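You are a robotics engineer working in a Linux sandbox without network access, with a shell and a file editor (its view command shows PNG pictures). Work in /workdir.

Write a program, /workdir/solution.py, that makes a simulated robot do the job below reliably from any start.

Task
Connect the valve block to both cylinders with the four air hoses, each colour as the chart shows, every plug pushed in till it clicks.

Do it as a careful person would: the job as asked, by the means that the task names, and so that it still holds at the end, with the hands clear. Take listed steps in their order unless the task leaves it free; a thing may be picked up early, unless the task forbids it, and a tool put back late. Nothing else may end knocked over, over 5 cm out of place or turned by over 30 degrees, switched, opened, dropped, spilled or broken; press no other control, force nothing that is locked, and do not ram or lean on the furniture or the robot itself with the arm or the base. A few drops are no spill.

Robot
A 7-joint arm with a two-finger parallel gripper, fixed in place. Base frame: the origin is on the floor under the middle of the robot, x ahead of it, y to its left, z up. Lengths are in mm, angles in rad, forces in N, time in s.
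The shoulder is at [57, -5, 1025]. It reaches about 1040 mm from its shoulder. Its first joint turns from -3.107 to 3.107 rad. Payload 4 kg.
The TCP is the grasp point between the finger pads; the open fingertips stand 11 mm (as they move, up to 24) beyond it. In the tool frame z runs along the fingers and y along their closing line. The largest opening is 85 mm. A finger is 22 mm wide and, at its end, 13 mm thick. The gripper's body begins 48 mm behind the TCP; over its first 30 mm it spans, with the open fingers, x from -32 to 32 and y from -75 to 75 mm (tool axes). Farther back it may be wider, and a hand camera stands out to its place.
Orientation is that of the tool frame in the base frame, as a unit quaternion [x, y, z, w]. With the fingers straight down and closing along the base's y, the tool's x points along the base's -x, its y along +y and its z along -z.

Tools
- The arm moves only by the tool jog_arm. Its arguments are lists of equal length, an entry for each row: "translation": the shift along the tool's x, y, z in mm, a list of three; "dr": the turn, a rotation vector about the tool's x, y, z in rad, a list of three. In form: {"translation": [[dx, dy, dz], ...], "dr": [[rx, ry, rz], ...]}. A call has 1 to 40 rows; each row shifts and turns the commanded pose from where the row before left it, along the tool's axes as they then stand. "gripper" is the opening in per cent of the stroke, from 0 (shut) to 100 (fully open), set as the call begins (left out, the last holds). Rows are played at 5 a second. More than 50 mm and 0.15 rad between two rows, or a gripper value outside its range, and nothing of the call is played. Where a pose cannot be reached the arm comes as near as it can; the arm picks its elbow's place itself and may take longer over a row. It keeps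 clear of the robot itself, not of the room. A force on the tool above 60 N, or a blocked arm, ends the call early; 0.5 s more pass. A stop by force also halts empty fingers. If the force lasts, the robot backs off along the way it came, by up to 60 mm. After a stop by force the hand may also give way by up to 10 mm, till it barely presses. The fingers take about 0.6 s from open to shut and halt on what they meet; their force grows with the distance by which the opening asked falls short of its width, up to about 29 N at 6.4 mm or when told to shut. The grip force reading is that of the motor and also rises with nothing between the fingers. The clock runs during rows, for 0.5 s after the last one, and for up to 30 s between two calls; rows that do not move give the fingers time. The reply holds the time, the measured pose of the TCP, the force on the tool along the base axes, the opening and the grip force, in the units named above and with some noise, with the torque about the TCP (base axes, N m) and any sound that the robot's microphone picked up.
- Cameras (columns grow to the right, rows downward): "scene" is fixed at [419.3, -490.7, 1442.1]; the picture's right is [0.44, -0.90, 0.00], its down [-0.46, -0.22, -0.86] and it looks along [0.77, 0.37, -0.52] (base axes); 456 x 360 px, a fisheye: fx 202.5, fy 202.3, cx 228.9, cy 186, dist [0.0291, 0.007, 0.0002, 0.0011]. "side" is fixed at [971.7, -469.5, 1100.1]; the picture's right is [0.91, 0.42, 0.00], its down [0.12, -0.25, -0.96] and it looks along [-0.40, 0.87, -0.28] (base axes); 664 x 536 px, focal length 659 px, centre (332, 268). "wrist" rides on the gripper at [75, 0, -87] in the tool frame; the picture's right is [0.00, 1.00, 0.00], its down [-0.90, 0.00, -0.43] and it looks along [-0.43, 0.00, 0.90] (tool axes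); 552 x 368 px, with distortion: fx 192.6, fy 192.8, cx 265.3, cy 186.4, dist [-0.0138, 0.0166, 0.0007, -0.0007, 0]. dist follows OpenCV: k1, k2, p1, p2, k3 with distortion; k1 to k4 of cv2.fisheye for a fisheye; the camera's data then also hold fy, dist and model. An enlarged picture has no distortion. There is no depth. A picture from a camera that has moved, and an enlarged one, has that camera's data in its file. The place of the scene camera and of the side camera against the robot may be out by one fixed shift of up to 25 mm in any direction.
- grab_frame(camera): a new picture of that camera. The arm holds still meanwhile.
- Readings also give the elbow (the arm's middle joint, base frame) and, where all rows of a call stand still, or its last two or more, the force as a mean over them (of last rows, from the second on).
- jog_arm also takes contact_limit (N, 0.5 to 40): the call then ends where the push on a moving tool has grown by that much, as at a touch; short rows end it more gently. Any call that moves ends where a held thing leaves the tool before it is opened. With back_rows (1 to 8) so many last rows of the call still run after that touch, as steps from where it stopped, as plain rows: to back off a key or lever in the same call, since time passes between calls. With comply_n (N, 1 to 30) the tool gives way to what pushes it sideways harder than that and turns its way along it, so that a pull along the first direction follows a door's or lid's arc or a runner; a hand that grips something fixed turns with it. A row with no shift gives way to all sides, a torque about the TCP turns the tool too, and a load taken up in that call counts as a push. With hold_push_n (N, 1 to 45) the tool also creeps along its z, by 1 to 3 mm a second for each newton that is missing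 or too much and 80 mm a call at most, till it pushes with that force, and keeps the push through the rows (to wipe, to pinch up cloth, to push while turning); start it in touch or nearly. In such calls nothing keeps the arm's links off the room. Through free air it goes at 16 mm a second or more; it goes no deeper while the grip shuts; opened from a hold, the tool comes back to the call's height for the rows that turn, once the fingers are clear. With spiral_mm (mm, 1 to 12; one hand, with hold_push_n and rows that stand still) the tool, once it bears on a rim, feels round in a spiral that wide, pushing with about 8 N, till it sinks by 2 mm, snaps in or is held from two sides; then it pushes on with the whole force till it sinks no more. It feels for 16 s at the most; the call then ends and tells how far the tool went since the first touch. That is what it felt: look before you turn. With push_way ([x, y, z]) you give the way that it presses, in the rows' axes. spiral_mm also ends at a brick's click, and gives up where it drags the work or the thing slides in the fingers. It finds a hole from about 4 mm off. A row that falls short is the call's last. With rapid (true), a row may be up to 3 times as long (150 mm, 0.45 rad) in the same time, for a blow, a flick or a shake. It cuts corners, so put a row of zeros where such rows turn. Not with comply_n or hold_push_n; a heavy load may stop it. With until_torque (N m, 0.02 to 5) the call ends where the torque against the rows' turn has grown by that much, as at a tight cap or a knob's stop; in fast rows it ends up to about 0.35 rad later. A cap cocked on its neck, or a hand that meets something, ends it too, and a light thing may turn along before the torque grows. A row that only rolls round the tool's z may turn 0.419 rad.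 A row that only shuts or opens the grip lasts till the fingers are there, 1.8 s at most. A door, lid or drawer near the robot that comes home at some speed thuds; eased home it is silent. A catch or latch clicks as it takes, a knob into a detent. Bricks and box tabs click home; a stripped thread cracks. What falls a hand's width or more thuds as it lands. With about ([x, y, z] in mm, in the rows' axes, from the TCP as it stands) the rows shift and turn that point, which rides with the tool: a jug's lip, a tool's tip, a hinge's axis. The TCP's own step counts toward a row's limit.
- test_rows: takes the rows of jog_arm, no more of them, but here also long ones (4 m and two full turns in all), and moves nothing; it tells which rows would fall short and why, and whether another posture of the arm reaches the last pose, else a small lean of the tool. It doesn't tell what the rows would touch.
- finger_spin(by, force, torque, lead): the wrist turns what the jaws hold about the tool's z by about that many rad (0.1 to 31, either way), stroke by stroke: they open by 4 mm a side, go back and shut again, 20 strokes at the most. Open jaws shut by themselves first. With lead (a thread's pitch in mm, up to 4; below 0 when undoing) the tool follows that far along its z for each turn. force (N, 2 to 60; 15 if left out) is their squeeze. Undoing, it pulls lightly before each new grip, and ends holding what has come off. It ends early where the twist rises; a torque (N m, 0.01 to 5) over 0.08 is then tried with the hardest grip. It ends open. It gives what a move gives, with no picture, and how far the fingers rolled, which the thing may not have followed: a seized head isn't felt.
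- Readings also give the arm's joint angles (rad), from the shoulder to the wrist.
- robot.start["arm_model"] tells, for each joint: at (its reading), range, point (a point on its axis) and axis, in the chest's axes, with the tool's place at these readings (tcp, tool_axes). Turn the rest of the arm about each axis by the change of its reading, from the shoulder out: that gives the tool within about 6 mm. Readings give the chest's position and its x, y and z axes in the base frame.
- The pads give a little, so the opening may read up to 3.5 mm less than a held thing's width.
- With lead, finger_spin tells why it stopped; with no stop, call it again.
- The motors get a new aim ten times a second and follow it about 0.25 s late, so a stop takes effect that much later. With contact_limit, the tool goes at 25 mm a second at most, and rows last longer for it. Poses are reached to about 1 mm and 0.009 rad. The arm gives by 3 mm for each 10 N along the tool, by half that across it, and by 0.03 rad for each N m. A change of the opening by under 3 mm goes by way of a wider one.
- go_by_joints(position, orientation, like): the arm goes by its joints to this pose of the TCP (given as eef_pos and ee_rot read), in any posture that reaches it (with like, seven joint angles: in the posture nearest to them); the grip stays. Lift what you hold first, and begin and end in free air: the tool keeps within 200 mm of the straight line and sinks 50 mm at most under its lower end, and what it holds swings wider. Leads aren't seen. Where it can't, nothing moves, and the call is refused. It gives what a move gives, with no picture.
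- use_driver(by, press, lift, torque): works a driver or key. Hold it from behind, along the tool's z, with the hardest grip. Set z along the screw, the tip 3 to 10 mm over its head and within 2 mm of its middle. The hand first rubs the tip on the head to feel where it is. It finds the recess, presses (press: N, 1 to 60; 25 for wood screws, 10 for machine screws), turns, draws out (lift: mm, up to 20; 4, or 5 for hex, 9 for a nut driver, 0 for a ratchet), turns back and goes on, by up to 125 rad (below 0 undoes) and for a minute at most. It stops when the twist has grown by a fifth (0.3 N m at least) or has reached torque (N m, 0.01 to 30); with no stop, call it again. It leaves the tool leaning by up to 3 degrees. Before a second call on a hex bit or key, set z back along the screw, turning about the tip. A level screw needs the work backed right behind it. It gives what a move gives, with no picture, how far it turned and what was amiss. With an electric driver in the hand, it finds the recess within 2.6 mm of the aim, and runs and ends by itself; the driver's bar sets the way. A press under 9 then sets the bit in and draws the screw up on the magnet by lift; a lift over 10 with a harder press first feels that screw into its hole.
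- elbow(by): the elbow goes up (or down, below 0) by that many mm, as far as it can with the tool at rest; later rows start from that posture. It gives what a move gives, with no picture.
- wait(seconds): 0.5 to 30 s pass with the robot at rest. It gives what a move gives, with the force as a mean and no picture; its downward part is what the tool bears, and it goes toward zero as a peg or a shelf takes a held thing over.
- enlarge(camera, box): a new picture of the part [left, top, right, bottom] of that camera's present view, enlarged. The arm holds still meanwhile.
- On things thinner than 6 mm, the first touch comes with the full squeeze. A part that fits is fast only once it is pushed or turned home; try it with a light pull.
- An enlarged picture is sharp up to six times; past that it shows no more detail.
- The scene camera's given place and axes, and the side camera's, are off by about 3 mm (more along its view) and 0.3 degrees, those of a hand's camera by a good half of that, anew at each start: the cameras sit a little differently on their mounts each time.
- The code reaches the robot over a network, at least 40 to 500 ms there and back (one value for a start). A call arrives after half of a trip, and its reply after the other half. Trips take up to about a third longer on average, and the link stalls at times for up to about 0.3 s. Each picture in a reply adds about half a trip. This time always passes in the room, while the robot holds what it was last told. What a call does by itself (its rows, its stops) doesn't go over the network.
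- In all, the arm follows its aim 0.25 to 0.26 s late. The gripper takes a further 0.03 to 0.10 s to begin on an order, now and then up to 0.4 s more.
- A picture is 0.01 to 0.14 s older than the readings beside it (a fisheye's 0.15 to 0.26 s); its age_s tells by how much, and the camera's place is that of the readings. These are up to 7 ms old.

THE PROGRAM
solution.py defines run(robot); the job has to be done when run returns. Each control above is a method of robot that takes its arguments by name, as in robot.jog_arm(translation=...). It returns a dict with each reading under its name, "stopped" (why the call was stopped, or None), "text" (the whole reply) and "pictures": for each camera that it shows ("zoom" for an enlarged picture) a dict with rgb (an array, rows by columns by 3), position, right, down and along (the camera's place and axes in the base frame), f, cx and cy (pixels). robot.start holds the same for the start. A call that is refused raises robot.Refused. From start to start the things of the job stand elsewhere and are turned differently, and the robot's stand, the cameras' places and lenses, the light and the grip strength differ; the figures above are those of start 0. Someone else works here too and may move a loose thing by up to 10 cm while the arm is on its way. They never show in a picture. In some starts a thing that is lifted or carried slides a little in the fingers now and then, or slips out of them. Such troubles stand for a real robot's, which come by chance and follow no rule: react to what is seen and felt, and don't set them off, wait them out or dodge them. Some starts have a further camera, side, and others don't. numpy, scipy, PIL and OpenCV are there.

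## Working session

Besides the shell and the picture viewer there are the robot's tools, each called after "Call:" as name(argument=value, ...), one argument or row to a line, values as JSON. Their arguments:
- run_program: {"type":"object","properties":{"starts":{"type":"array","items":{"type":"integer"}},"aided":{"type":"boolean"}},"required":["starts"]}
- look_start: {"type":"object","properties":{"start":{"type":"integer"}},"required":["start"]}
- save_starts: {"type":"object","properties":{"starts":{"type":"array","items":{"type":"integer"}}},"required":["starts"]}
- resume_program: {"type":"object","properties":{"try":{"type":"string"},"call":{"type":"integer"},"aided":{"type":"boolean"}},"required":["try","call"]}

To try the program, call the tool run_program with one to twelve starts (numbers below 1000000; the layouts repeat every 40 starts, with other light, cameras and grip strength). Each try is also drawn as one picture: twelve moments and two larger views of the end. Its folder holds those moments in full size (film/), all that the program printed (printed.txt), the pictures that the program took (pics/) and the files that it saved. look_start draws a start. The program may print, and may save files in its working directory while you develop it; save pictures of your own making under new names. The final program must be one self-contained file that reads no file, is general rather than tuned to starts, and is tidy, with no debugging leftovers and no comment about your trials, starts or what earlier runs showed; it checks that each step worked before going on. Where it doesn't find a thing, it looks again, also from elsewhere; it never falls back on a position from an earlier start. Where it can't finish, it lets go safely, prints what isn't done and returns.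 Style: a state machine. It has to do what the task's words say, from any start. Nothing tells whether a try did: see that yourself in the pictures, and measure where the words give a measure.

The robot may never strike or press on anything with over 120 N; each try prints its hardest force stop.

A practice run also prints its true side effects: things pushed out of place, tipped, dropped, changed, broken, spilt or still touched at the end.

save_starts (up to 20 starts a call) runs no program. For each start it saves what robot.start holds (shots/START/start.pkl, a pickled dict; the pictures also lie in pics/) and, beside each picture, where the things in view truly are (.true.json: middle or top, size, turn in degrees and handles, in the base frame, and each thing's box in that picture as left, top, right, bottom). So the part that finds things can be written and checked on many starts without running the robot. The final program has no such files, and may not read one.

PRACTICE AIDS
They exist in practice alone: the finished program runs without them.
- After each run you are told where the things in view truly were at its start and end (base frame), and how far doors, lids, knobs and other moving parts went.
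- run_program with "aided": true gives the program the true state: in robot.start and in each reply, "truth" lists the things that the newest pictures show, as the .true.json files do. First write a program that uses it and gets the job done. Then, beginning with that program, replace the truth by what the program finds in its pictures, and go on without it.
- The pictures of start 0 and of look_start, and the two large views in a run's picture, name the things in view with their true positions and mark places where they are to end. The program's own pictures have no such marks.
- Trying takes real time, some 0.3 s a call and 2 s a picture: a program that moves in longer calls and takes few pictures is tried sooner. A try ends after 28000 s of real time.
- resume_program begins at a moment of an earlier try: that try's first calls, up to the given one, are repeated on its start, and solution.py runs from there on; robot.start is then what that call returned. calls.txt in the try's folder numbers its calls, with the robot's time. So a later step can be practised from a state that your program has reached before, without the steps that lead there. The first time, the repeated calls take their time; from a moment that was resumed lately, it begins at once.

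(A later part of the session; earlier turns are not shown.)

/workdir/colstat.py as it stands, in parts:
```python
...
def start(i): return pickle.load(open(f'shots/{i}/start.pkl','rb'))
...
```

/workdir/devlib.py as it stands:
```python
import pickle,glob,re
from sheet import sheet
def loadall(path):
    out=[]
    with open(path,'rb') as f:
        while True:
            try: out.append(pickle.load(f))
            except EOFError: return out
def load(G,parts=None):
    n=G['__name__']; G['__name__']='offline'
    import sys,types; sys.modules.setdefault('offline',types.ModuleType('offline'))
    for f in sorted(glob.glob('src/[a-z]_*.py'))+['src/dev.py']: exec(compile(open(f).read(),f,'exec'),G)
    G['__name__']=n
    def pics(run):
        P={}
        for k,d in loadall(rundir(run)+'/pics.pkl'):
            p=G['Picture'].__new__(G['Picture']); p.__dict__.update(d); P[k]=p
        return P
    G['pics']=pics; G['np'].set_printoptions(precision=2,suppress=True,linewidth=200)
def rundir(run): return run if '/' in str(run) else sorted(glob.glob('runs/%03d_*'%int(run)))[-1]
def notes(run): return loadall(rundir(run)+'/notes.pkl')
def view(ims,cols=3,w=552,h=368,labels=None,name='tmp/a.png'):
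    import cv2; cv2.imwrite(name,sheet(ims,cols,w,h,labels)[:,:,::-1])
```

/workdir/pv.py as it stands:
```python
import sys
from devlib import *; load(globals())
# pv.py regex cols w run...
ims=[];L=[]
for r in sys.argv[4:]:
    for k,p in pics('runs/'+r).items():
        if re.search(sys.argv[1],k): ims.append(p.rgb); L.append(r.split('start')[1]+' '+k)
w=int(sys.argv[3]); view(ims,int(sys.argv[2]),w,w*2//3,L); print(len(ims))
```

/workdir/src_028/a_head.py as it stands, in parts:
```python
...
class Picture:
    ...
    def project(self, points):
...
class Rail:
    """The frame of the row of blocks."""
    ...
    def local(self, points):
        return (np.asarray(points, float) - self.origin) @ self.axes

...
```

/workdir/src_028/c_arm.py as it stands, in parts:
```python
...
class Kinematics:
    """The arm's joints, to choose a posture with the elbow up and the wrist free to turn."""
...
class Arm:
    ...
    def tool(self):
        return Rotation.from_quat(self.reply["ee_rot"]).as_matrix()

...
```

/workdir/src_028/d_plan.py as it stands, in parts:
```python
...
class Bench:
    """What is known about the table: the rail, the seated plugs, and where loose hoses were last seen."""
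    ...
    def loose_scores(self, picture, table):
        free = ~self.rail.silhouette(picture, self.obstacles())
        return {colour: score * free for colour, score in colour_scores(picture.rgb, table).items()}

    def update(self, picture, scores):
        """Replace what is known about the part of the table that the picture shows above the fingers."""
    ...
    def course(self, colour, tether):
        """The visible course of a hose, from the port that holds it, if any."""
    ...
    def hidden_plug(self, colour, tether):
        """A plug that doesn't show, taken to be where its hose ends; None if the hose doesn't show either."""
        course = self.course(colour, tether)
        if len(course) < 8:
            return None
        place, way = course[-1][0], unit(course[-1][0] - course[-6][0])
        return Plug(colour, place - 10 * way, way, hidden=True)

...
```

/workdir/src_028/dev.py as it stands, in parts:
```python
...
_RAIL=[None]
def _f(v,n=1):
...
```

```bash
cd /workdir && python3 pv.py "0(21|24|27|35|36|42|49)_|033" 4 480 027_start30; cat src/d_plan.py
```

```text
8

# ---------------------------------------------------------------- planning

HOLD_DEPTH, HOSE_WIDTH = 17.0, 4.5
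# A plug is taken with its tip this much down in the fingers, since the hose's weight turns it up.
PITCH = 0.1
FINGER_THICKNESS, FINGER_WIDTH = 13.0, 22.0
CHART_BOX = np.array([[150, -400, 0], [500, 400, 280]])
# The strip of table in front of the rail on which plugs are put down, and the table's edge.
LANE_U, LANE_W, EDGE_U = (-160.0, -50.0), 470.0, -220.0
# A hose's far plug is let down near LAY_U; it is then dragged to that part of its distance from the port.
LAY_U, DRAGGED_TO = -105.0, 0.6


@dataclass
class Grasp:
    """A way to take a plug. Only a direct one, on the sleeve with the camera behind it, lets it be plugged in."""
    pose: Pose
    gap: float
    width: float
    direct: bool
    cost: float


class Bench:
    """What is known about the table: the rail, the seated plugs, and where loose hoses were last seen."""

    def __init__(self, rail, kinematics):
        self.rail, self.kinematics = rail, kinematics
        self.seated = {}
        self.points = {colour: np.zeros((0, 3)) for colour in COLOURS}
        self.plugs = {colour: [] for colour in COLOURS}

    def obstacles(self):
        plugs = [[[-36, PORT_W[port] - 8, PORT_H - 8], [0, PORT_W[port] + 8, PORT_H + 8]] for port in self.seated]
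        return np.concatenate([RAIL_BOXES, np.reshape(plugs, (-1, 2, 3))])

    def room(self, pose, gap):
        """The distance between the hand and the nearest fixed thing."""
        points = self.rail.local(pose.place + pose.rotation.apply(hand_points(gap)))
        return clearance(points, np.concatenate([self.obstacles(), [CHART_BOX]]))

    def loose_scores(self, picture, table):
        free = ~self.rail.silhouette(picture, self.obstacles())
        return {colour: score * free for colour, score in colour_scores(picture.rgb, table).items()}

    def update(self, picture, scores):
        """Replace what is known about the part of the table that the picture shows above the fingers."""
        rail = self.rail

        def shown(points, margin):
            u, w, _ = rail.local(points).T
            return picture.holds(picture.project(points), margin) & (u > EDGE_U - 50) & (u < 150) & (np.abs(w) < 640)

        for colour in COLOURS:
            pixels = np.argwhere(ndimage.median_filter(scores[colour], 3) > 0.5)[:, ::-1]
            points = picture.on_plane(pixels, rail.table + HOSE_WIDTH) if len(pixels) else np.zeros((0, 3))
            points = np.unique(np.round(points[shown(points, 0)]), axis=0)
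            self.points[colour] = np.vstack([self.points[colour][~shown(self.points[colour], 0)], points])
            fresh = [plug for plug in spot_plugs(picture, scores, colour, rail.table + PLUG_RADIUS) if shown(plug.place, 10)]
            old = [plug for plug in self.plugs[colour] if not shown(plug.place, 10)
                   and all(np.linalg.norm(plug.place - other.place) > 15 for other in fresh)]
            self.plugs[colour] = sorted(fresh + old, key=lambda plug: plug.misfit)

    def forget(self, colour):
        self.points[colour], self.plugs[colour] = np.zeros((0, 3)), []

    def touching(self, one, other):
        """The places where two hoses come close."""
        if not len(self.points[one]) or not len(self.points[other]):
            return np.zeros((0, 3))
        return self.points[one][cKDTree(self.points[other]).query(self.points[one])[0] < 4]

    def clutter(self, plug):
        """Points of all that lies near a plug, but for the plug itself, and which of them are on other plugs."""
        points = np.vstack(list(self.points.values()))
        points = points[np.linalg.norm(points - plug.place, axis=1) < 260]
        points = points[~covered(points, plug, 2.5)]
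        thick = np.zeros(len(points), bool)
        for other in itertools.chain(*self.plugs.values()):
            if np.linalg.norm(other.place - plug.place) > 10:
                thick |= covered(points, other, 1.0)
        return points, thick

    def follow(self, colour, place, way):
        """Places along a hose, each with its direction there, from a place onward and across short gaps."""
        own, steps = self.points[colour], []
        place = np.append(place[:2], self.rail.table + HOSE_WIDTH)
        while len(steps) < 70:
            patches = (own[np.linalg.norm(own - place - reach * way, axis=1) < 3 + reach / 3] for reach in (7, 14, 21, 28))
            ahead = next((patch.mean(0) for patch in patches if len(patch) >= 6), None)
            if ahead is None:
                break
            own = own[np.linalg.norm(own - place, axis=1) > 6]
            way, place = unit((way + unit(ahead - place)) * [1, 1, 0]), ahead
            steps.append((place, way))
        return steps

    def course(self, colour, tether):
        """The visible course of a hose, from the port that holds it, if any."""
        own = self.points[colour]
        if not len(own):
            return []
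        anchor = self.rail.world([-60, 0 if tether is None else PORT_W[tether], 0])
        first = own[np.linalg.norm(own - anchor, axis=1).argmin()]
        return max((self.follow(colour, first, level(self.rail.heading + turn)) for turn in (np.pi, 2, -2, 0)), key=len)

    def hidden_plug(self, colour, tether):
        """A plug that doesn't show, taken to be where its hose ends; None if the hose doesn't show either."""
        course = self.course(colour, tether)
        if len(course) < 8:
            return None
        place, way = course[-1][0], unit(course[-1][0] - course[-6][0])
        return Plug(colour, place - 10 * way, way, hidden=True)

    def holds_on(self, plug):
        """Places at which to take a plug, as (place, heading, width, cost): sleeve, nipple, or the hose behind."""
        heading, holds = heading_of(plug.axis), []
        if not plug.hidden:
            holds += [(plug.at(along), heading, 2 * PLUG_RADIUS, 0.03 * abs(along)) for along in (0, 3, -3, -6)]
            holds.append((plug.at(PLUG_TIP), heading, 7.0, 1.0))
        first = 3 if plug.hidden else 1
        for k, (place, way) in enumerate(self.follow(plug.colour, plug.at(PLUG_END), -level(heading))[first:first + 22:2]):
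            holds.append((place - HOSE_WIDTH / 2 * UP, heading_of(-way), HOSE_WIDTH, 1.15 + 0.1 * k))
        return holds

    def grasps(self, plug):
        """All ways to take a plug, the best first."""
        points, thick = self.clutter(plug)
        grasps = []
        for place, heading, width, cost in self.holds_on(plug):
            along, across, _ = ((points - place) @ frame_of(level(heading))).T
            beside = (np.abs(along) < FINGER_WIDTH / 2 + 1) & (np.abs(across) > width / 2 + 2)
            plays, crowded = [], False
            for side in (1, -1):
                free, free_of_plugs = (np.min(side * across[beside & kind & (side * across > 0)], initial=99) - width / 2
                                       for kind in (True, thick))
                if free < FINGER_THICKNESS + 3:
                    cost += 2.0 if free_of_plugs > FINGER_THICKNESS + 3 else 6.0
                    crowded |= free < FINGER_THICKNESS - 2
                plays.append(np.clip((free - FINGER_THICKNESS) / 2, 2.0, 7.0))
            gap = width + sum(plays)
            middle = place + (plays[0] - plays[1]) / 2 * level(heading + np.pi / 2)
            for turn, pitch, extra in ((0, PITCH, 0), (0, -0.04, 0.15), (np.pi, 0, 0.1)):
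                head_on = width == 2 * PLUG_RADIUS and not turn
                wish = lean_toward(heading, head_on * np.clip(np.arcsin(plug.axis[2]) + pitch, 0, 0.4))
                pose = self.kinematics.within_reach(Pose(middle + HOLD_DEPTH * UP, heading + turn, wish))
                forced = np.linalg.norm(pose.lean - wish)
                lowest = self.rail.table + PLUG_RADIUS + 8 * np.linalg.norm(pose.lean) + 4 * forced
                pose.place = np.append(middle[:2], max(middle[2], lowest) - 0.7 * (width < 2 * PLUG_RADIUS))
                pose = pose.shifted(-HOLD_DEPTH * pose.rotation.apply(UP))
                direct, room = head_on and not crowded and forced < 0.03, self.room(pose, gap)
                if room > 1.5:
                    grasps.append(Grasp(pose, gap, width, direct, cost + extra + 0.6 * (not direct) + 2 * forced
                                        + 0.02 * (7 - min(plays)) + 0.15 * max(7 - room, 0)))
        return sorted(grasps, key=lambda grasp: grasp.cost)

    def distance_to_clutter(self, places, but=None):
        points = np.vstack([[[0, 0, 0]]] + [points for colour, points in self.points.items() if colour != but])
        return cKDTree(points[:, :2]).query(np.asarray(places)[..., :2])[0]

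    def free_place(self, plug, hand, tether):
        """The hand's pose that puts a held plug down nearby, where it can be taken directly.

        tether is the port that holds the hose's other end, if any.
        """
        rail, points = self.rail, self.clutter(plug)[0]
        along, across, _ = ((points - plug.place) @ frame_of(plug.axis)).T
        tree = cKDTree(np.vstack([[0, 0], points[(along > 0) | (along < -90) | (np.abs(across) > 6)][:, :2]]))
        options = []
        for du, dw, turn in itertools.product(range(-140, 141, 20), range(-200, 201, 20), (0, 0.5, -0.5, 1, -1, 1.5, -1.5)):
            place, heading = plug.place + rail.axes @ [du, dw, 0], heading_of(plug.axis) + turn
            u, w, _ = rail.local(place)
            if LANE_U[0] < u < LANE_U[1] + 50 * (abs(w) > 300) and abs(w) < LANE_W:
                near = tree.query([(place + s * level(heading))[:2] for s in (-10, 5, 25)])[0].min()
                slack = 370 - np.linalg.norm(place - rail.ports[tether]) if tether is not None else 0
                options.append((np.hypot(du, dw) / 60 + abs(turn) + max(32 - near, 0) / 3 + max(-slack, 0) / 10, place, turn))
        for _, place, turn in sorted(options, key=lambda option: option[0]):
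            place[2] = rail.table + PLUG_RADIUS
            again = Pose(place + HOLD_DEPTH * UP, heading_of(plug.axis) + turn)
            spin = Rotation.from_rotvec(turn * UP)
            pose = Pose(place + spin.apply(hand.place - plug.place), hand.heading + turn, spin.apply(hand.lean))
            if (self.kinematics.stretch(again) < -25 and self.kinematics.stretch(pose) < 0
                    and abs(self.kinematics.roll(pose)) < ROLL_LIMIT
                    and self.room(again, 30) > 14 and self.room(pose, 30) > 4):
                return pose
        return None

    def landing(self, colour, port, side, wiring):
        """Where the far plug is to touch down while the near one goes to a port, as (cost, place, where it ends up)."""
        loops = [PORT_W[list(ports)] for ports in wiring.values() if all(p in self.seated for p in ports)]
        strands = np.ravel([0.7 * loop + 0.3 * loop.mean() for loop in loops])
        options = []
        for off, distance in itertools.product((0, 20, -20), range(380, 259, -20)):
            first, last = PORT_W[port] + side * distance * np.array([1, DRAGGED_TO])
            place, end = self.rail.world([[LAY_U + off, first, PLUG_RADIUS], [LAY_U + off, last, PLUG_RADIUS]])
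            cost = (380 - distance + abs(off)) / 200 + np.sum(np.maximum(80 - np.abs(strands - last), 0)) / 25
            cost += np.maximum(70 - self.distance_to_clutter([place, end], colour), 0) @ [0.02, 0.05]
            cost += max(abs(first) - LANE_W + 20, 0) / 10 + max(self.kinematics.stretch(Pose(end, 0)) + 60, 0) / 10
            options.append((cost, place, end))
        return min(options, key=lambda option: option[0])


def covered(points, plug, margin):
    """Which points of the table lie under a plug as seen from above."""
    along, across, _ = ((points - plug.place) @ frame_of(level(heading_of(plug.axis)))).T
    radius = np.where((along > -9 - 2 * margin) & (along < SLEEVE_FRONT + 2 * margin), PLUG_RADIUS, 4.5)
    return (along > PLUG_END - margin) & (along < PLUG_TIP + 2 * margin) & (np.abs(across) < radius + margin)
```

View /workdir/tmp/a.png

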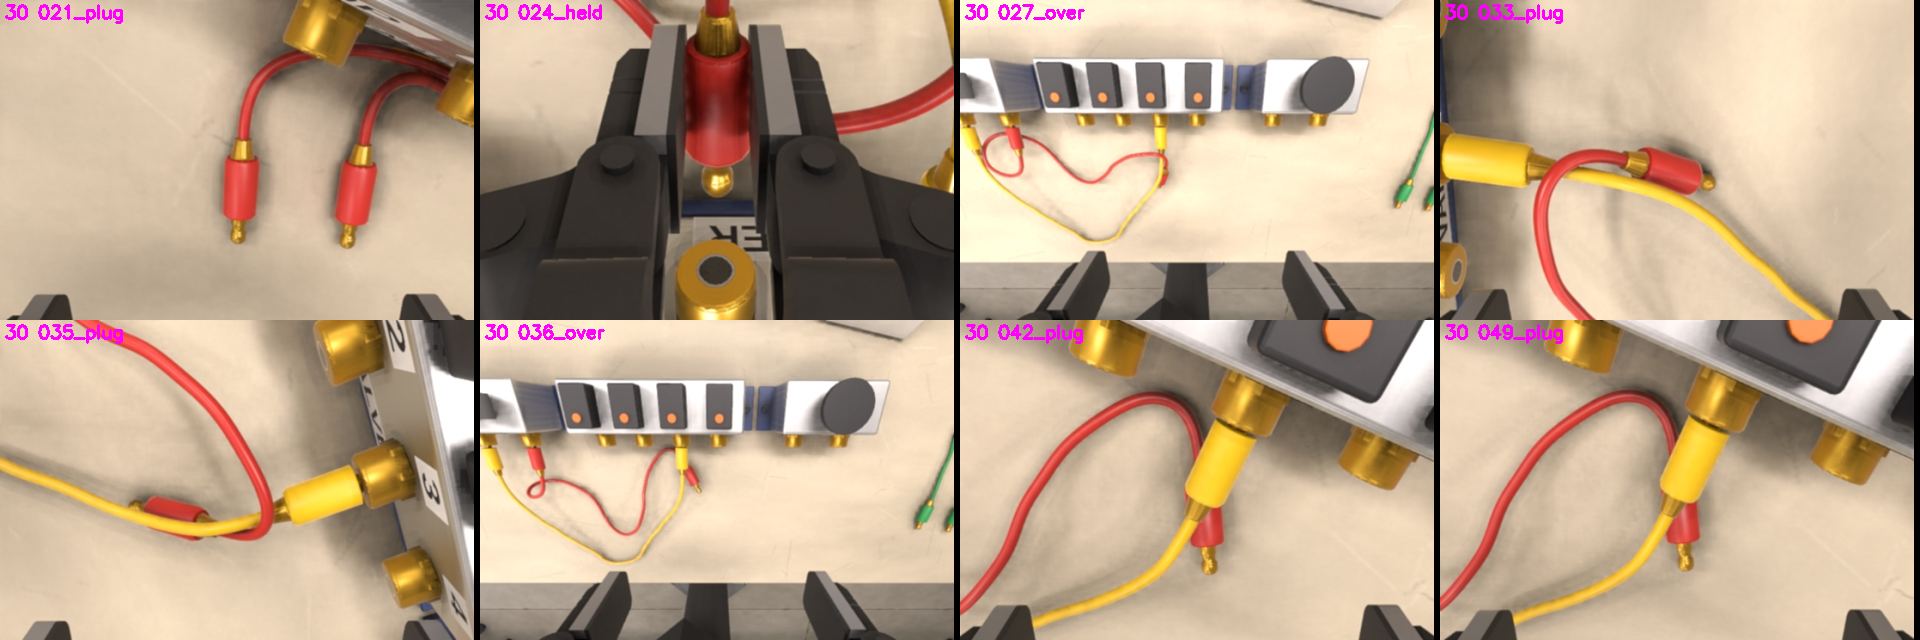

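```bash
cd /workdir && cat > dbg30.py <<'E'
import devlib,glob,sys,pickle
devlib.load(globals())
r='runs/027_start30'; P=pics(r); N=dict(n for n in devlib.notes(r) if n[0]=='rail'); o,h,c,table=N['rail']
rail=Rail(o,h); _RAIL[0]=rail
st=pickle.load(open(glob.glob('shots/30/start.pkl')[0],'rb'))
b=Bench(rail,Kinematics(st)); b.seated={0:'yellow',4:'yellow',1:'red'}
for k,p in P.items():
    if 36<=int(k[:3])<=42:
        b.update(p,b.loose_scores(p,table)); c=b.course('red',1)
        print(k,_f(b.plugs['red']),len(c),_f(b.hidden_plug('red',1)))
print(rail.local([x for x,_ in c]).round()[:,:2].tolist())
import matplotlib
E
python3 dbg30.py 2>&1 | head -20; sed -n 1,111p src/b_plug.py; sed -n 196,216p src/b_plug.py
```

```text
036_over () 44 red([-12.9 6.3 4.9] h-59 s0 m0.00)
037_over () 46 red([-12.4 -0.3 4.9] h-84 s0 m0.00)
038_over () 45 red([-12.5 1.1 4.9] h-78 s0 m0.00)
039_over () 49 red([-11.8 -0.4 4.9] h-92 s0 m0.00)
040_over () 48 red([-11.8 -0.1 4.9] h-88 s0 m0.00)
041_over (red([-39.7 -23.5 7.5] h-158 s0 m0.14)) 23 red([-133.6 60.2 4.9] h-88 s0 m0.00)
042_plug () 22 red([-133.8 64.8 4.9] h-96 s0 m0.00)
[[-59.0, 154.0], [-61.0, 148.0], [-63.0, 141.0], [-66.0, 135.0], [-70.0, 129.0], [-74.0, 124.0], [-79.0, 121.0], [-85.0, 118.0], [-91.0, 117.0], [-98.0, 115.0], [-105.0, 113.0], [-111.0, 110.0], [-116.0, 107.0], [-121.0, 102.0], [-125.0, 97.0], [-129.0, 91.0], [-132.0, 85.0], [-134.0, 79.0], [-136.0, 72.0], [-136.0, 65.0], [-136.0, 58.0], [-135.0, 55.0]]
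Traceback (most recent call last):
  File "/workdir/dbg30.py", line 12, in <module>
    import matplotlib
ModuleNotFoundError: No module named 'matplotlib'

# ---------------------------------------------------------------- plugs

# A plug's axis points to its nipple and starts at the grasp point in the coloured sleeve.
# Each part is given as (place along the axis, radius) pairs.
NIPPLE = ((18.0, 3.45), (30.5, 3.45), (31.8, 2.15))
SLEEVE = ((-7.2, 6.7), (-6.6, 7.3), (17.4, 7.3), (18.0, 6.7))
TAIL = ((-15.2, 3.5), (-7.2, 5.0))
STUB = ((-25.0, 3.6), (-14.2, 3.0))
PLUG_RADIUS, SLEEVE_FRONT, PLUG_TIP, PLUG_END = 7.5, 18.0, 32.0, -16.0


@dataclass
class Plug:
    colour: str
    place: np.ndarray
    axis: np.ndarray
    misfit: float = 0.0
    hidden: bool = False

    def at(self, along):
        return self.place + along * self.axis


def patch(along, across):
    return np.array(list(itertools.product(along, across)), float)


def spot_plugs(picture, scores, colour, z):
    """Plugs of a colour that lie at about height z: a thick sleeve, a bare nipple ahead, a hose behind."""
    own, brass = np.clip(scores[colour], 0, 1), np.clip(scores["yellow"] / 0.8, 0, 1)
    either = np.maximum(own, brass)
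    depth = ndimage.distance_transform_edt(ndimage.median_filter(own, 3) > 0.4)
    pixels = np.argwhere(depth >= 2)[:, ::-1]
    if not len(pixels):
        return []
    places = picture.on_plane(pixels, z)
    scale = (places - picture.origin) @ picture.axes[:, 2] / picture.matrix[0, 0]
    places = places[(depth[pixels[:, 1], pixels[:, 0]] * scale > 4.5) & (scale > 0) & (scale < 3)]
    places = places[np.unique(np.round(places[:, :2] / 2), axis=0, return_index=True)[1]][:1500]
    headings = np.linspace(-np.pi, np.pi, 48, endpoint=False)
    axes = np.array([level(heading) for heading in headings])
    sides = unit(np.cross(axes, (places - picture.origin)[:, None]))

    def mean(image, points):
        spots = places[:, None, None] + points[:, :1] * axes[:, None] + points[:, 1:] * sides[:, :, None]
        columns, rows = np.moveaxis(picture.project(spots), -1, 0)
        return ndimage.map_coordinates(image, [rows, columns], order=1)

    sleeve = mean(own, patch((-6, -1, 4, 9, 14), (-5, 0, 5))).mean(2)
    beside = mean(own, patch((-4, 4, 12), (-11, 11))).mean(2)
    shoulders = mean(own, patch((-15, 24, 29), (-7.5, 7.5))).mean(2)
    nipple = mean(brass, patch((23, 26, 29), (0,))).mean(2)
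    beyond = mean(either, patch((39, 44), (-5, -2.5, 0, 2.5, 5))).mean(2)
    hose = mean(either, patch((-13, -19, -25), (-4, -2, 0, 2, 4))).reshape(len(places), len(axes), 3, 5).max(3).mean(2)
    tinted = mean(own, patch((23, 26, 29), (0,))).mean(2) * (colour != "yellow")
    misfit = 1.7 - sleeve + 0.5 * (beside + shoulders + beyond + tinted) - 0.4 * nipple - 0.3 * hose
    plugs = []
    while misfit.size and misfit.min() < 0.62:
        k, turn = np.unravel_index(misfit.argmin(), misfit.shape)
        plugs.append(Plug(colour, places[k], axes[turn], float(misfit.min())))
        offsets = places[:, None] + 4.5 * axes - plugs[-1].at(4.5)
        along = np.clip(offsets @ axes[turn], -10, 10)
        misfit[np.linalg.norm(offsets - along[..., None] * axes[turn], axis=2) < 11] = np.inf
    return plugs


def frame_of(axis):
    side = unit(np.cross(UP, axis))
    return np.column_stack([axis, side, np.cross(axis, side)])


def plug_outline(picture, place, frame):
    """A plug's outline in the picture: its points in the plug's frame, their normals, and which are the sleeve's."""
    angles = np.linspace(0, 2 * np.pi, 40, endpoint=False)
    hulls = []
    for part in (SLEEVE, NIPPLE, TAIL, STUB):
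        points = np.array([[s, r * np.cos(a), r * np.sin(a)] for s, r in part for a in angles])
        pixels = picture.project(place + points @ frame.T).astype(np.float32)
        order = cv2.convexHull(pixels, returnPoints=False).ravel()
        hulls.append((points[order], pixels[order]))
    outline = []
    for k, (points, _) in enumerate(hulls[:3]):
        closed = np.vstack([points, points[:1]])
        walked = np.append(0, np.cumsum(np.linalg.norm(np.diff(closed, axis=0), axis=1)))
        steps = np.arange(0, walked[-1], (1.0, 0.5, 0.8)[k])
        even = np.column_stack([np.interp(steps, walked, closed[:, i]) for i in range(3)])
        pixels = picture.project(place + even @ frame.T)
        tangents = unit(np.roll(pixels, -1, axis=0) - np.roll(pixels, 1, axis=0))
        for point, pixel, (dx, dy) in zip(even, pixels, tangents):
            if all(cv2.pointPolygonTest(hull, tuple(pixel), True) < -1.5 for j, (_, hull) in enumerate(hulls) if j != k):
                outline.append([*point, dy, -dx, k == 0])
    outline = np.array(outline)
    return outline[:, :3], outline[:, 3:5], outline[:, 5] > 0


def sample(image, pixels):
    return cv2.remap(image, pixels.astype(np.float32), None, cv2.INTER_LINEAR)


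def sharpest_edges(picture, pixels, normals, span):
    """Where the colour changes fastest within a span along each normal, and how much that is to be trusted."""
    offsets = np.arange(-span, span + 0.01, 0.25)
    colours = sample(cv2.GaussianBlur(picture.rgb.astype(np.float32), (0, 0), 0.9),
                     pixels[:, None] + offsets[:, None] * normals[:, None])
    change = np.linalg.norm(np.gradient(colours, 0.25, axis=1), axis=2)
    peak = np.maximum(change - 0.7 * change.max(1, keepdims=True), 1e-9)
    inner = (change.argmax(1) > 0) & (change.argmax(1) < len(offsets) - 1)
    return pixels + (peak @ offsets / peak.sum(1))[:, None] * normals, inner * np.clip(change.max(1) / 15, 0, 1)


            best, least = row, off[inside].std()
    if best is None:
        return None
    rays = picture.rays(best[:, :2]) @ rail.axes
    order = best[np.argsort(-np.arctan2(rays[:, 1], rays[:, 0])), 3]
    wiring = {colour: tuple(np.flatnonzero(order == index).tolist()) for index, colour in enumerate(COLOURS)}
    return wiring if all(sum("VALVE" in PORT_NAMES[port] for port in ports) == 1 for ports in wiring.values()) else None


def cuts(picture, scores, under, over, z):
    """At how many places one hose is cut in two by another that lies across it."""
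    width = 4.5 * picture.matrix[0, 0] / np.linalg.norm(picture.on_plane(picture.size / 2, z) - picture.origin)
    own = ((scores[under] > 0.5) & (scores[under] > scores[over])).astype(np.uint8)
    for plug in spot_plugs(picture, scores, under, z + PLUG_RADIUS):
        cv2.line(own, *picture.project([plug.at(0), plug.at(-20)]).astype(int).tolist(), 1, int(2 * width))
    labels, _ = ndimage.label(own, np.ones((3, 3)))
    labels[np.bincount(labels.ravel())[labels] < width ** 2] = 0
    size = 2 * int(width) + 1
    highest = ndimage.maximum_filter(labels, size)
    lowest = ndimage.minimum_filter(np.where(labels, labels, labels.max() + 1), size)
    return ndimage.label((lowest < highest) & (scores[over] > 0.6))[1]
```

```bash
cd /workdir && cat land.py | head -30; python3 land.py 028 | tail -52; grep "^way" runs/028_start30/log.txt | cut -c1-150; python3 pv.py "000_table" 1 552 028_start30
```

```text
import sys,re,glob,numpy as np
W=[218,162,69,23,-23,-69,-162,-218]
rows=[]
for r in [d for a in sys.argv[1:] for d in sorted(glob.glob('runs/'+a+'*'))]:
    L=open(r+'/log.txt').read().split('\n'); 
    for i,l in enumerate(L):
        if l.startswith('== HOIST'):
            col,port=l.split()[2:]; port=int(port)
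            mv=[x for x in L[i+1:i+8]]; mv=mv[:next((k for k,x in enumerate(mv) if x.startswith('==')),9)]
            hi=[x for x in mv if ' 485.0]' in x]
            if len(hi)<2: continue
            P=lambda x:[float(v) for v in re.search(r'P\(\[(.*?)\] (\S+)',x).group(1).split()]+[float(re.search(r'P\(\[(.*?)\] (\S+)',x).group(2))]
            o=P(hi[-1]); h0=P(hi[0])[3]
            nxt=next((x for x in L[i+1:] if x.startswith(('fit','== PUT','MISS'))),'')
            if not nxt.startswith('fit '+col): continue
            m=re.findall(r'\(\[(.*?)\] h(\S+)',nxt)[1]; u,w,_=map(float,m[0].split()); hd=float(m[1])
            s=np.sign(o[1]-W[port]); way=[x for x in L[max(0,i-60):i] if x.startswith('way (') and ' %s %s('%(col,col) in x and x.split(')')[1].strip()==str(port)]
            best=min(way,key=lambda x:float(x.split()[1][1:])) if way else '? 0'
            rows.append((abs(o[1]-W[port]),'%s %s%d side %+d plan %3.0f u%4.0f hd %4.0f turn %4.0f bend %s-> dw %4.0f u %4.0f hd %4.0f'%(r[5:].replace('start',''),col[0],port,s,abs(o[1]-W[port]),o[0],((o[3]+180)%360-180)*s,(o[3]-h0)*s,best.split()[-1],(w-W[port])*s,u,hd*s)))
for _,x in sorted(rows): print(x)
028_7 g5 side -1 plan 260 u -20 hd   -0 turn  200 bend 1.00-> dw  182 u  -89 hd   39
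028_30 y4 side +1 plan 320 u -20 hd    0 turn  162 bend 1.00-> dw  206 u  -70 hd   41
028_36 g5 side -1 plan 320 u  -0 hd   -0 turn  184 bend 1.00-> dw  212 u -103 hd   53
028_30 g5 side -1 plan 322 u -46 hd   49 turn -136 bend 1.00-> dw  207 u  -68 hd   42
028_25 g5 side -1 plan 343 u -28 hd   51 turn -146 bend 1.00-> dw  190 u  -78 hd   41
028_7 r2 side +1 plan 360 u -20 hd    0 turn  174 bend 1.00-> dw  179 u -123 hd   53
028_19 b3 side -1 plan 380 u -40 hd   -0 turn  178 bend -1.00-> dw  194 u -141 hd   85
028_19 g5 side -1 plan 380 u -20 hd   -0 turn  146 bend 1.00-> dw  227 u  -79 hd   47
028_2 b3 side -1 plan 380 u -40 hd   -0 turn  157 bend 1.00-> dw  252 u -104 hd   56
028_2 g5 side -1 plan 380 u -40 hd   -0 turn  165 bend 1.00-> dw  242 u -100 hd   56
028_22 g5 side -1 plan 380 u  -0 hd   -0 turn  158 bend 1.00-> dw  224 u  -84 hd   49
028_22 r2 side +1 plan 380 u -40 hd    0 turn  149 bend 1.00-> dw  232 u -218 hd -175
028_22 y4 side +1 plan 380 u -20 hd    0 turn  209 bend 1.00-> dw  199 u -127 hd   48
028_23 b3 side -1 plan 380 u   0 hd   -0 turn  175 bend 1.00-> dw  153 u -136 hd   76
028_23 g5 side -1 plan 380 u   0 hd   -0 turn  205 bend 1.00-> dw  163 u -115 hd   34
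028_23 r2 side +1 plan 380 u -20 hd    0 turn  209 bend -1.00-> dw  159 u -134 hd   97
028_28 b3 side -1 plan 380 u -40 hd   -0 turn  144 bend 1.00-> dw  251 u -110 hd   59
028_28 g5 side -1 plan 380 u -20 hd   -0 turn  177 bend 1.00-> dw  234 u  -82 hd   50
028_35 b3 side -1 plan 380 u -40 hd   -0 turn  164 bend 1.00-> dw  250 u -112 hd   59
028_35 g5 side -1 plan 380 u  -0 hd   -0 turn  143 bend 1.00-> dw  219 u  -78 hd   46
028_36 r2 side +1 plan 380 u -20 hd    0 turn  166 bend 1.00-> dw  215 u -146 hd   74
028_36 y4 side +1 plan 380 u -20 hd    0 turn  173 bend 1.00-> dw  222 u -119 hd   57
028_38 b3 side -1 plan 380 u -20 hd   -0 turn  191 bend 1.00-> dw  249 u  -88 hd   49
028_38 g5 side -1 plan 380 u -40 hd   -0 turn  184 bend 1.00-> dw  266 u  -69 hd   54
028_4 g5 side -1 plan 380 u -20 hd   -0 turn  163 bend 1.00-> dw  236 u -100 hd   54
028_4 r2 side +1 plan 380 u -20 hd    0 turn  155 bend 1.00-> dw  243 u -106 hd   71
028_7 b3 side -1 plan 380 u -40 hd   -0 turn  175 bend 1.00-> dw  256 u  -86 hd   53
028_28 y0 side -1 plan 382 u -47 hd   50 turn -154 bend 1.00-> dw  159 u -133 hd  100
028_25 y0 side -1 plan 416 u -28 hd   29 turn -159 bend 1.00-> dw  239 u -137 hd   81
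028_25 r1 side -1 plan 427 u -54 hd   37 turn -114 bend 1.00-> dw  217 u -156 hd  107
028_30 r1 side -1 plan 430 u -56 hd   39 turn -121 bend -1.00-> dw  196 u  -50 hd  110
028_35 y4 side +1 plan 432 u -60 hd   61 turn -131 bend 1.00-> dw  174 u -114 hd   44
028_4 b7 side +1 plan 439 u -44 hd   47 turn -113 bend 1.00-> dw  224 u -138 hd   63
028_7 y0 side -1 plan 440 u -45 hd   48 turn -157 bend 1.00-> dw  251 u -120 hd   72
028_30 b3 side -1 plan 445 u -70 hd   52 turn -150 bend 1.00-> dw  251 u  -94 hd   55
028_2 y0 side -1 plan 446 u -51 hd   53 turn -137 bend 1.00-> dw  228 u -134 hd   67
028_25 b3 side -1 plan 446 u -72 hd   54 turn -136 bend 1.00-> dw  248 u -102 hd   56
028_38 y4 side +1 plan 449 u -55 hd   57 turn  -93 bend 1.00-> dw  182 u -113 hd   46
028_23 y4 side +1 plan 453 u -61 hd   62 turn -109 bend 1.00-> dw  225 u -110 hd   56
028_35 r1 side -1 plan 455 u -85 hd   65 turn -138 bend 1.00-> dw  211 u -115 hd   52
028_38 r2 side +1 plan 455 u -65 hd   65 turn  -14 bend 1.00-> dw  222 u  -90 hd   51
028_2 r2 side +1 plan 455 u -66 hd   65 turn -104 bend 1.00-> dw  168 u  -92 hd   40
028_4 y4 side +1 plan 456 u -66 hd   65 turn -114 bend 1.00-> dw  203 u -140 hd   61
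028_19 y0 side -1 plan 457 u -68 hd   68 turn -116 bend 1.00-> dw  252 u -121 hd   70
028_36 b3 side -1 plan 457 u -90 hd   69 turn -112 bend 1.00-> dw  239 u -146 hd   69
028_28 r2 side +1 plan 459 u -73 hd   71 turn -127 bend 1.00-> dw  183 u -115 hd  122
028_22 b3 side -1 plan 460 u -96 hd   74 turn -103 bend 1.00-> dw  247 u  -90 hd   51
028_19 r1 side -1 plan 461 u -98 hd   75 turn -106 bend 1.00-> dw  146 u -141 hd   40
way (0.40 yellow yellow([-171.7 203.8 7.5] h-157 s0 m0.14) 0) 0.00 0.40 1.00
way (0.80 yellow yellow([-171.7 203.8 7.5] h-157 s0 m0.14) 4) 0.00 0.30 -1.00
way (0.90 yellow yellow([-180.1 251.0 7.5] h-165 s0 m0.19) 0) 0.00 0.40 -1.00
way (0.30 yellow yellow([-180.1 251.0 7.5] h-165 s0 m0.19) 4) 0.00 0.30 1.00
way (3.52 blue blue([-156.2 405.3 7.5] h158 s0 m0.26) 3) 1.90 1.62 1.00
way (2.51 blue blue([-156.2 405.3 7.5] h158 s0 m0.26) 7) 1.90 0.10 -1.00
way (4.04 blue blue([-143.8 444.0 7.5] h158 s0 m0.27) 3) 1.90 1.62 -1.00
way (2.03 blue blue([-143.8 444.0 7.5] h158 s0 m0.27) 7) 1.90 0.10 1.00
way (1.20 red red([-39.8 -210.1 7.5] h-157 s0 m0.24) 1) 0.10 0.40 1.00
way (2.43 red red([-39.8 -210.1 7.5] h-157 s0 m0.24) 2) 0.10 1.13 -1.00
way (1.15 red red([-56.2 -163.2 7.5] h-157 s0 m0.24) 1) 0.10 0.40 -1.00
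way (1.38 red red([-56.2 -163.2 7.5] h-157 s0 m0.24) 2) 0.10 1.13 1.00
way (4.82 green green([-101.3 -439.7 7.5] h173 s0 m0.17) 5) 1.80 1.17 1.00
way (6.88 green green([-101.3 -439.7 7.5] h173 s0 m0.17) 6) 1.80 2.73 -1.00
way (5.07 green green([-97.1 -390.8 7.5] h173 s0 m0.18) 5) 1.80 1.17 -1.00
way (6.13 green green([-97.1 -390.8 7.5] h173 s0 m0.18) 6) 1.80 2.73 1.00
way (1.00 green green([-101.5 -439.6 7.5] h-180 s0 m0.23) 5) 0.20 0.80 1.00
way (6.48 green green([-101.5 -439.6 7.5] h-180 s0 m0.23) 6) 0.20 5.78 -1.00
way (1.50 green green([-97.3 -390.4 7.5] h-180 s0 m0.23) 5) 0.20 0.80 -1.00
way (5.98 green green([-97.3 -390.4 7.5] h-180 s0 m0.23) 6) 0.20 5.78 1.00
way (1.34 blue blue([-155.6 405.5 7.5] h158 s0 m0.23) 3) 0.30 1.02 1.00
way (5.47 blue blue([-155.6 405.5 7.5] h158 s0 m0.23) 7) 0.30 4.65 -1.00
way (1.84 blue blue([-142.1 444.1 7.5] h158 s0 m0.27) 3) 0.30 1.02 -1.00
way (4.97 blue blue([-142.1 444.1 7.5] h158 s0 m0.27) 7) 0.30 4.65 1.00
1
```

View /workdir/tmp/a.png

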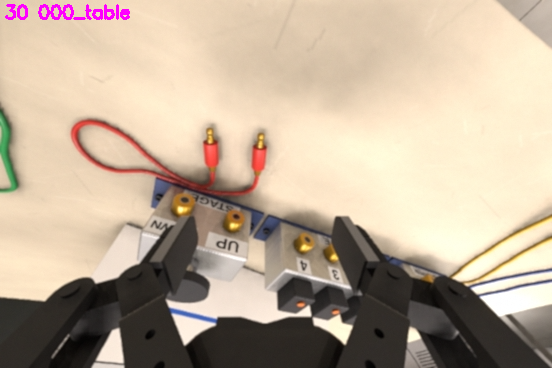

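```bash
cd /workdir && cat >> dbg30.py <<'E'
E
sed -i '/import matplotlib/d' dbg30.py; cat >> dbg30.py <<'E'
ims=[]
for k in('039_over','040_over','041_over','042_plug'):
    p=P[k]; im=p.rgb.copy(); print(p.tool.T@p.axes, p.matrix.ravel()[[0,2,5]])
    for x,y in p.project(b.points['red'])[::8].astype(int): cv2.circle(im,(int(x),int(y)),1,(0,0,255),-1)
    ims.append(im)
devlib.view(ims,2,700,466)
E
python3 dbg30.py | tail -12
```

```text
[[ 0.   -0.9  -0.43]
 [ 1.    0.    0.  ]
 [-0.   -0.43  0.9 ]] [289.4 261.2 221.5]
[[ 0.   -0.9  -0.43]
 [ 1.   -0.    0.  ]
 [-0.   -0.43  0.9 ]] [289.5 277.3 246.2]
[[ 0.   -0.9  -0.43]
 [ 1.   -0.    0.  ]
 [-0.   -0.43  0.9 ]] [289.5 275.7 248.5]
[[ 0.   -0.9  -0.43]
 [ 1.    0.    0.  ]
 [-0.   -0.43  0.9 ]] [538.  277.7 248.9]
```

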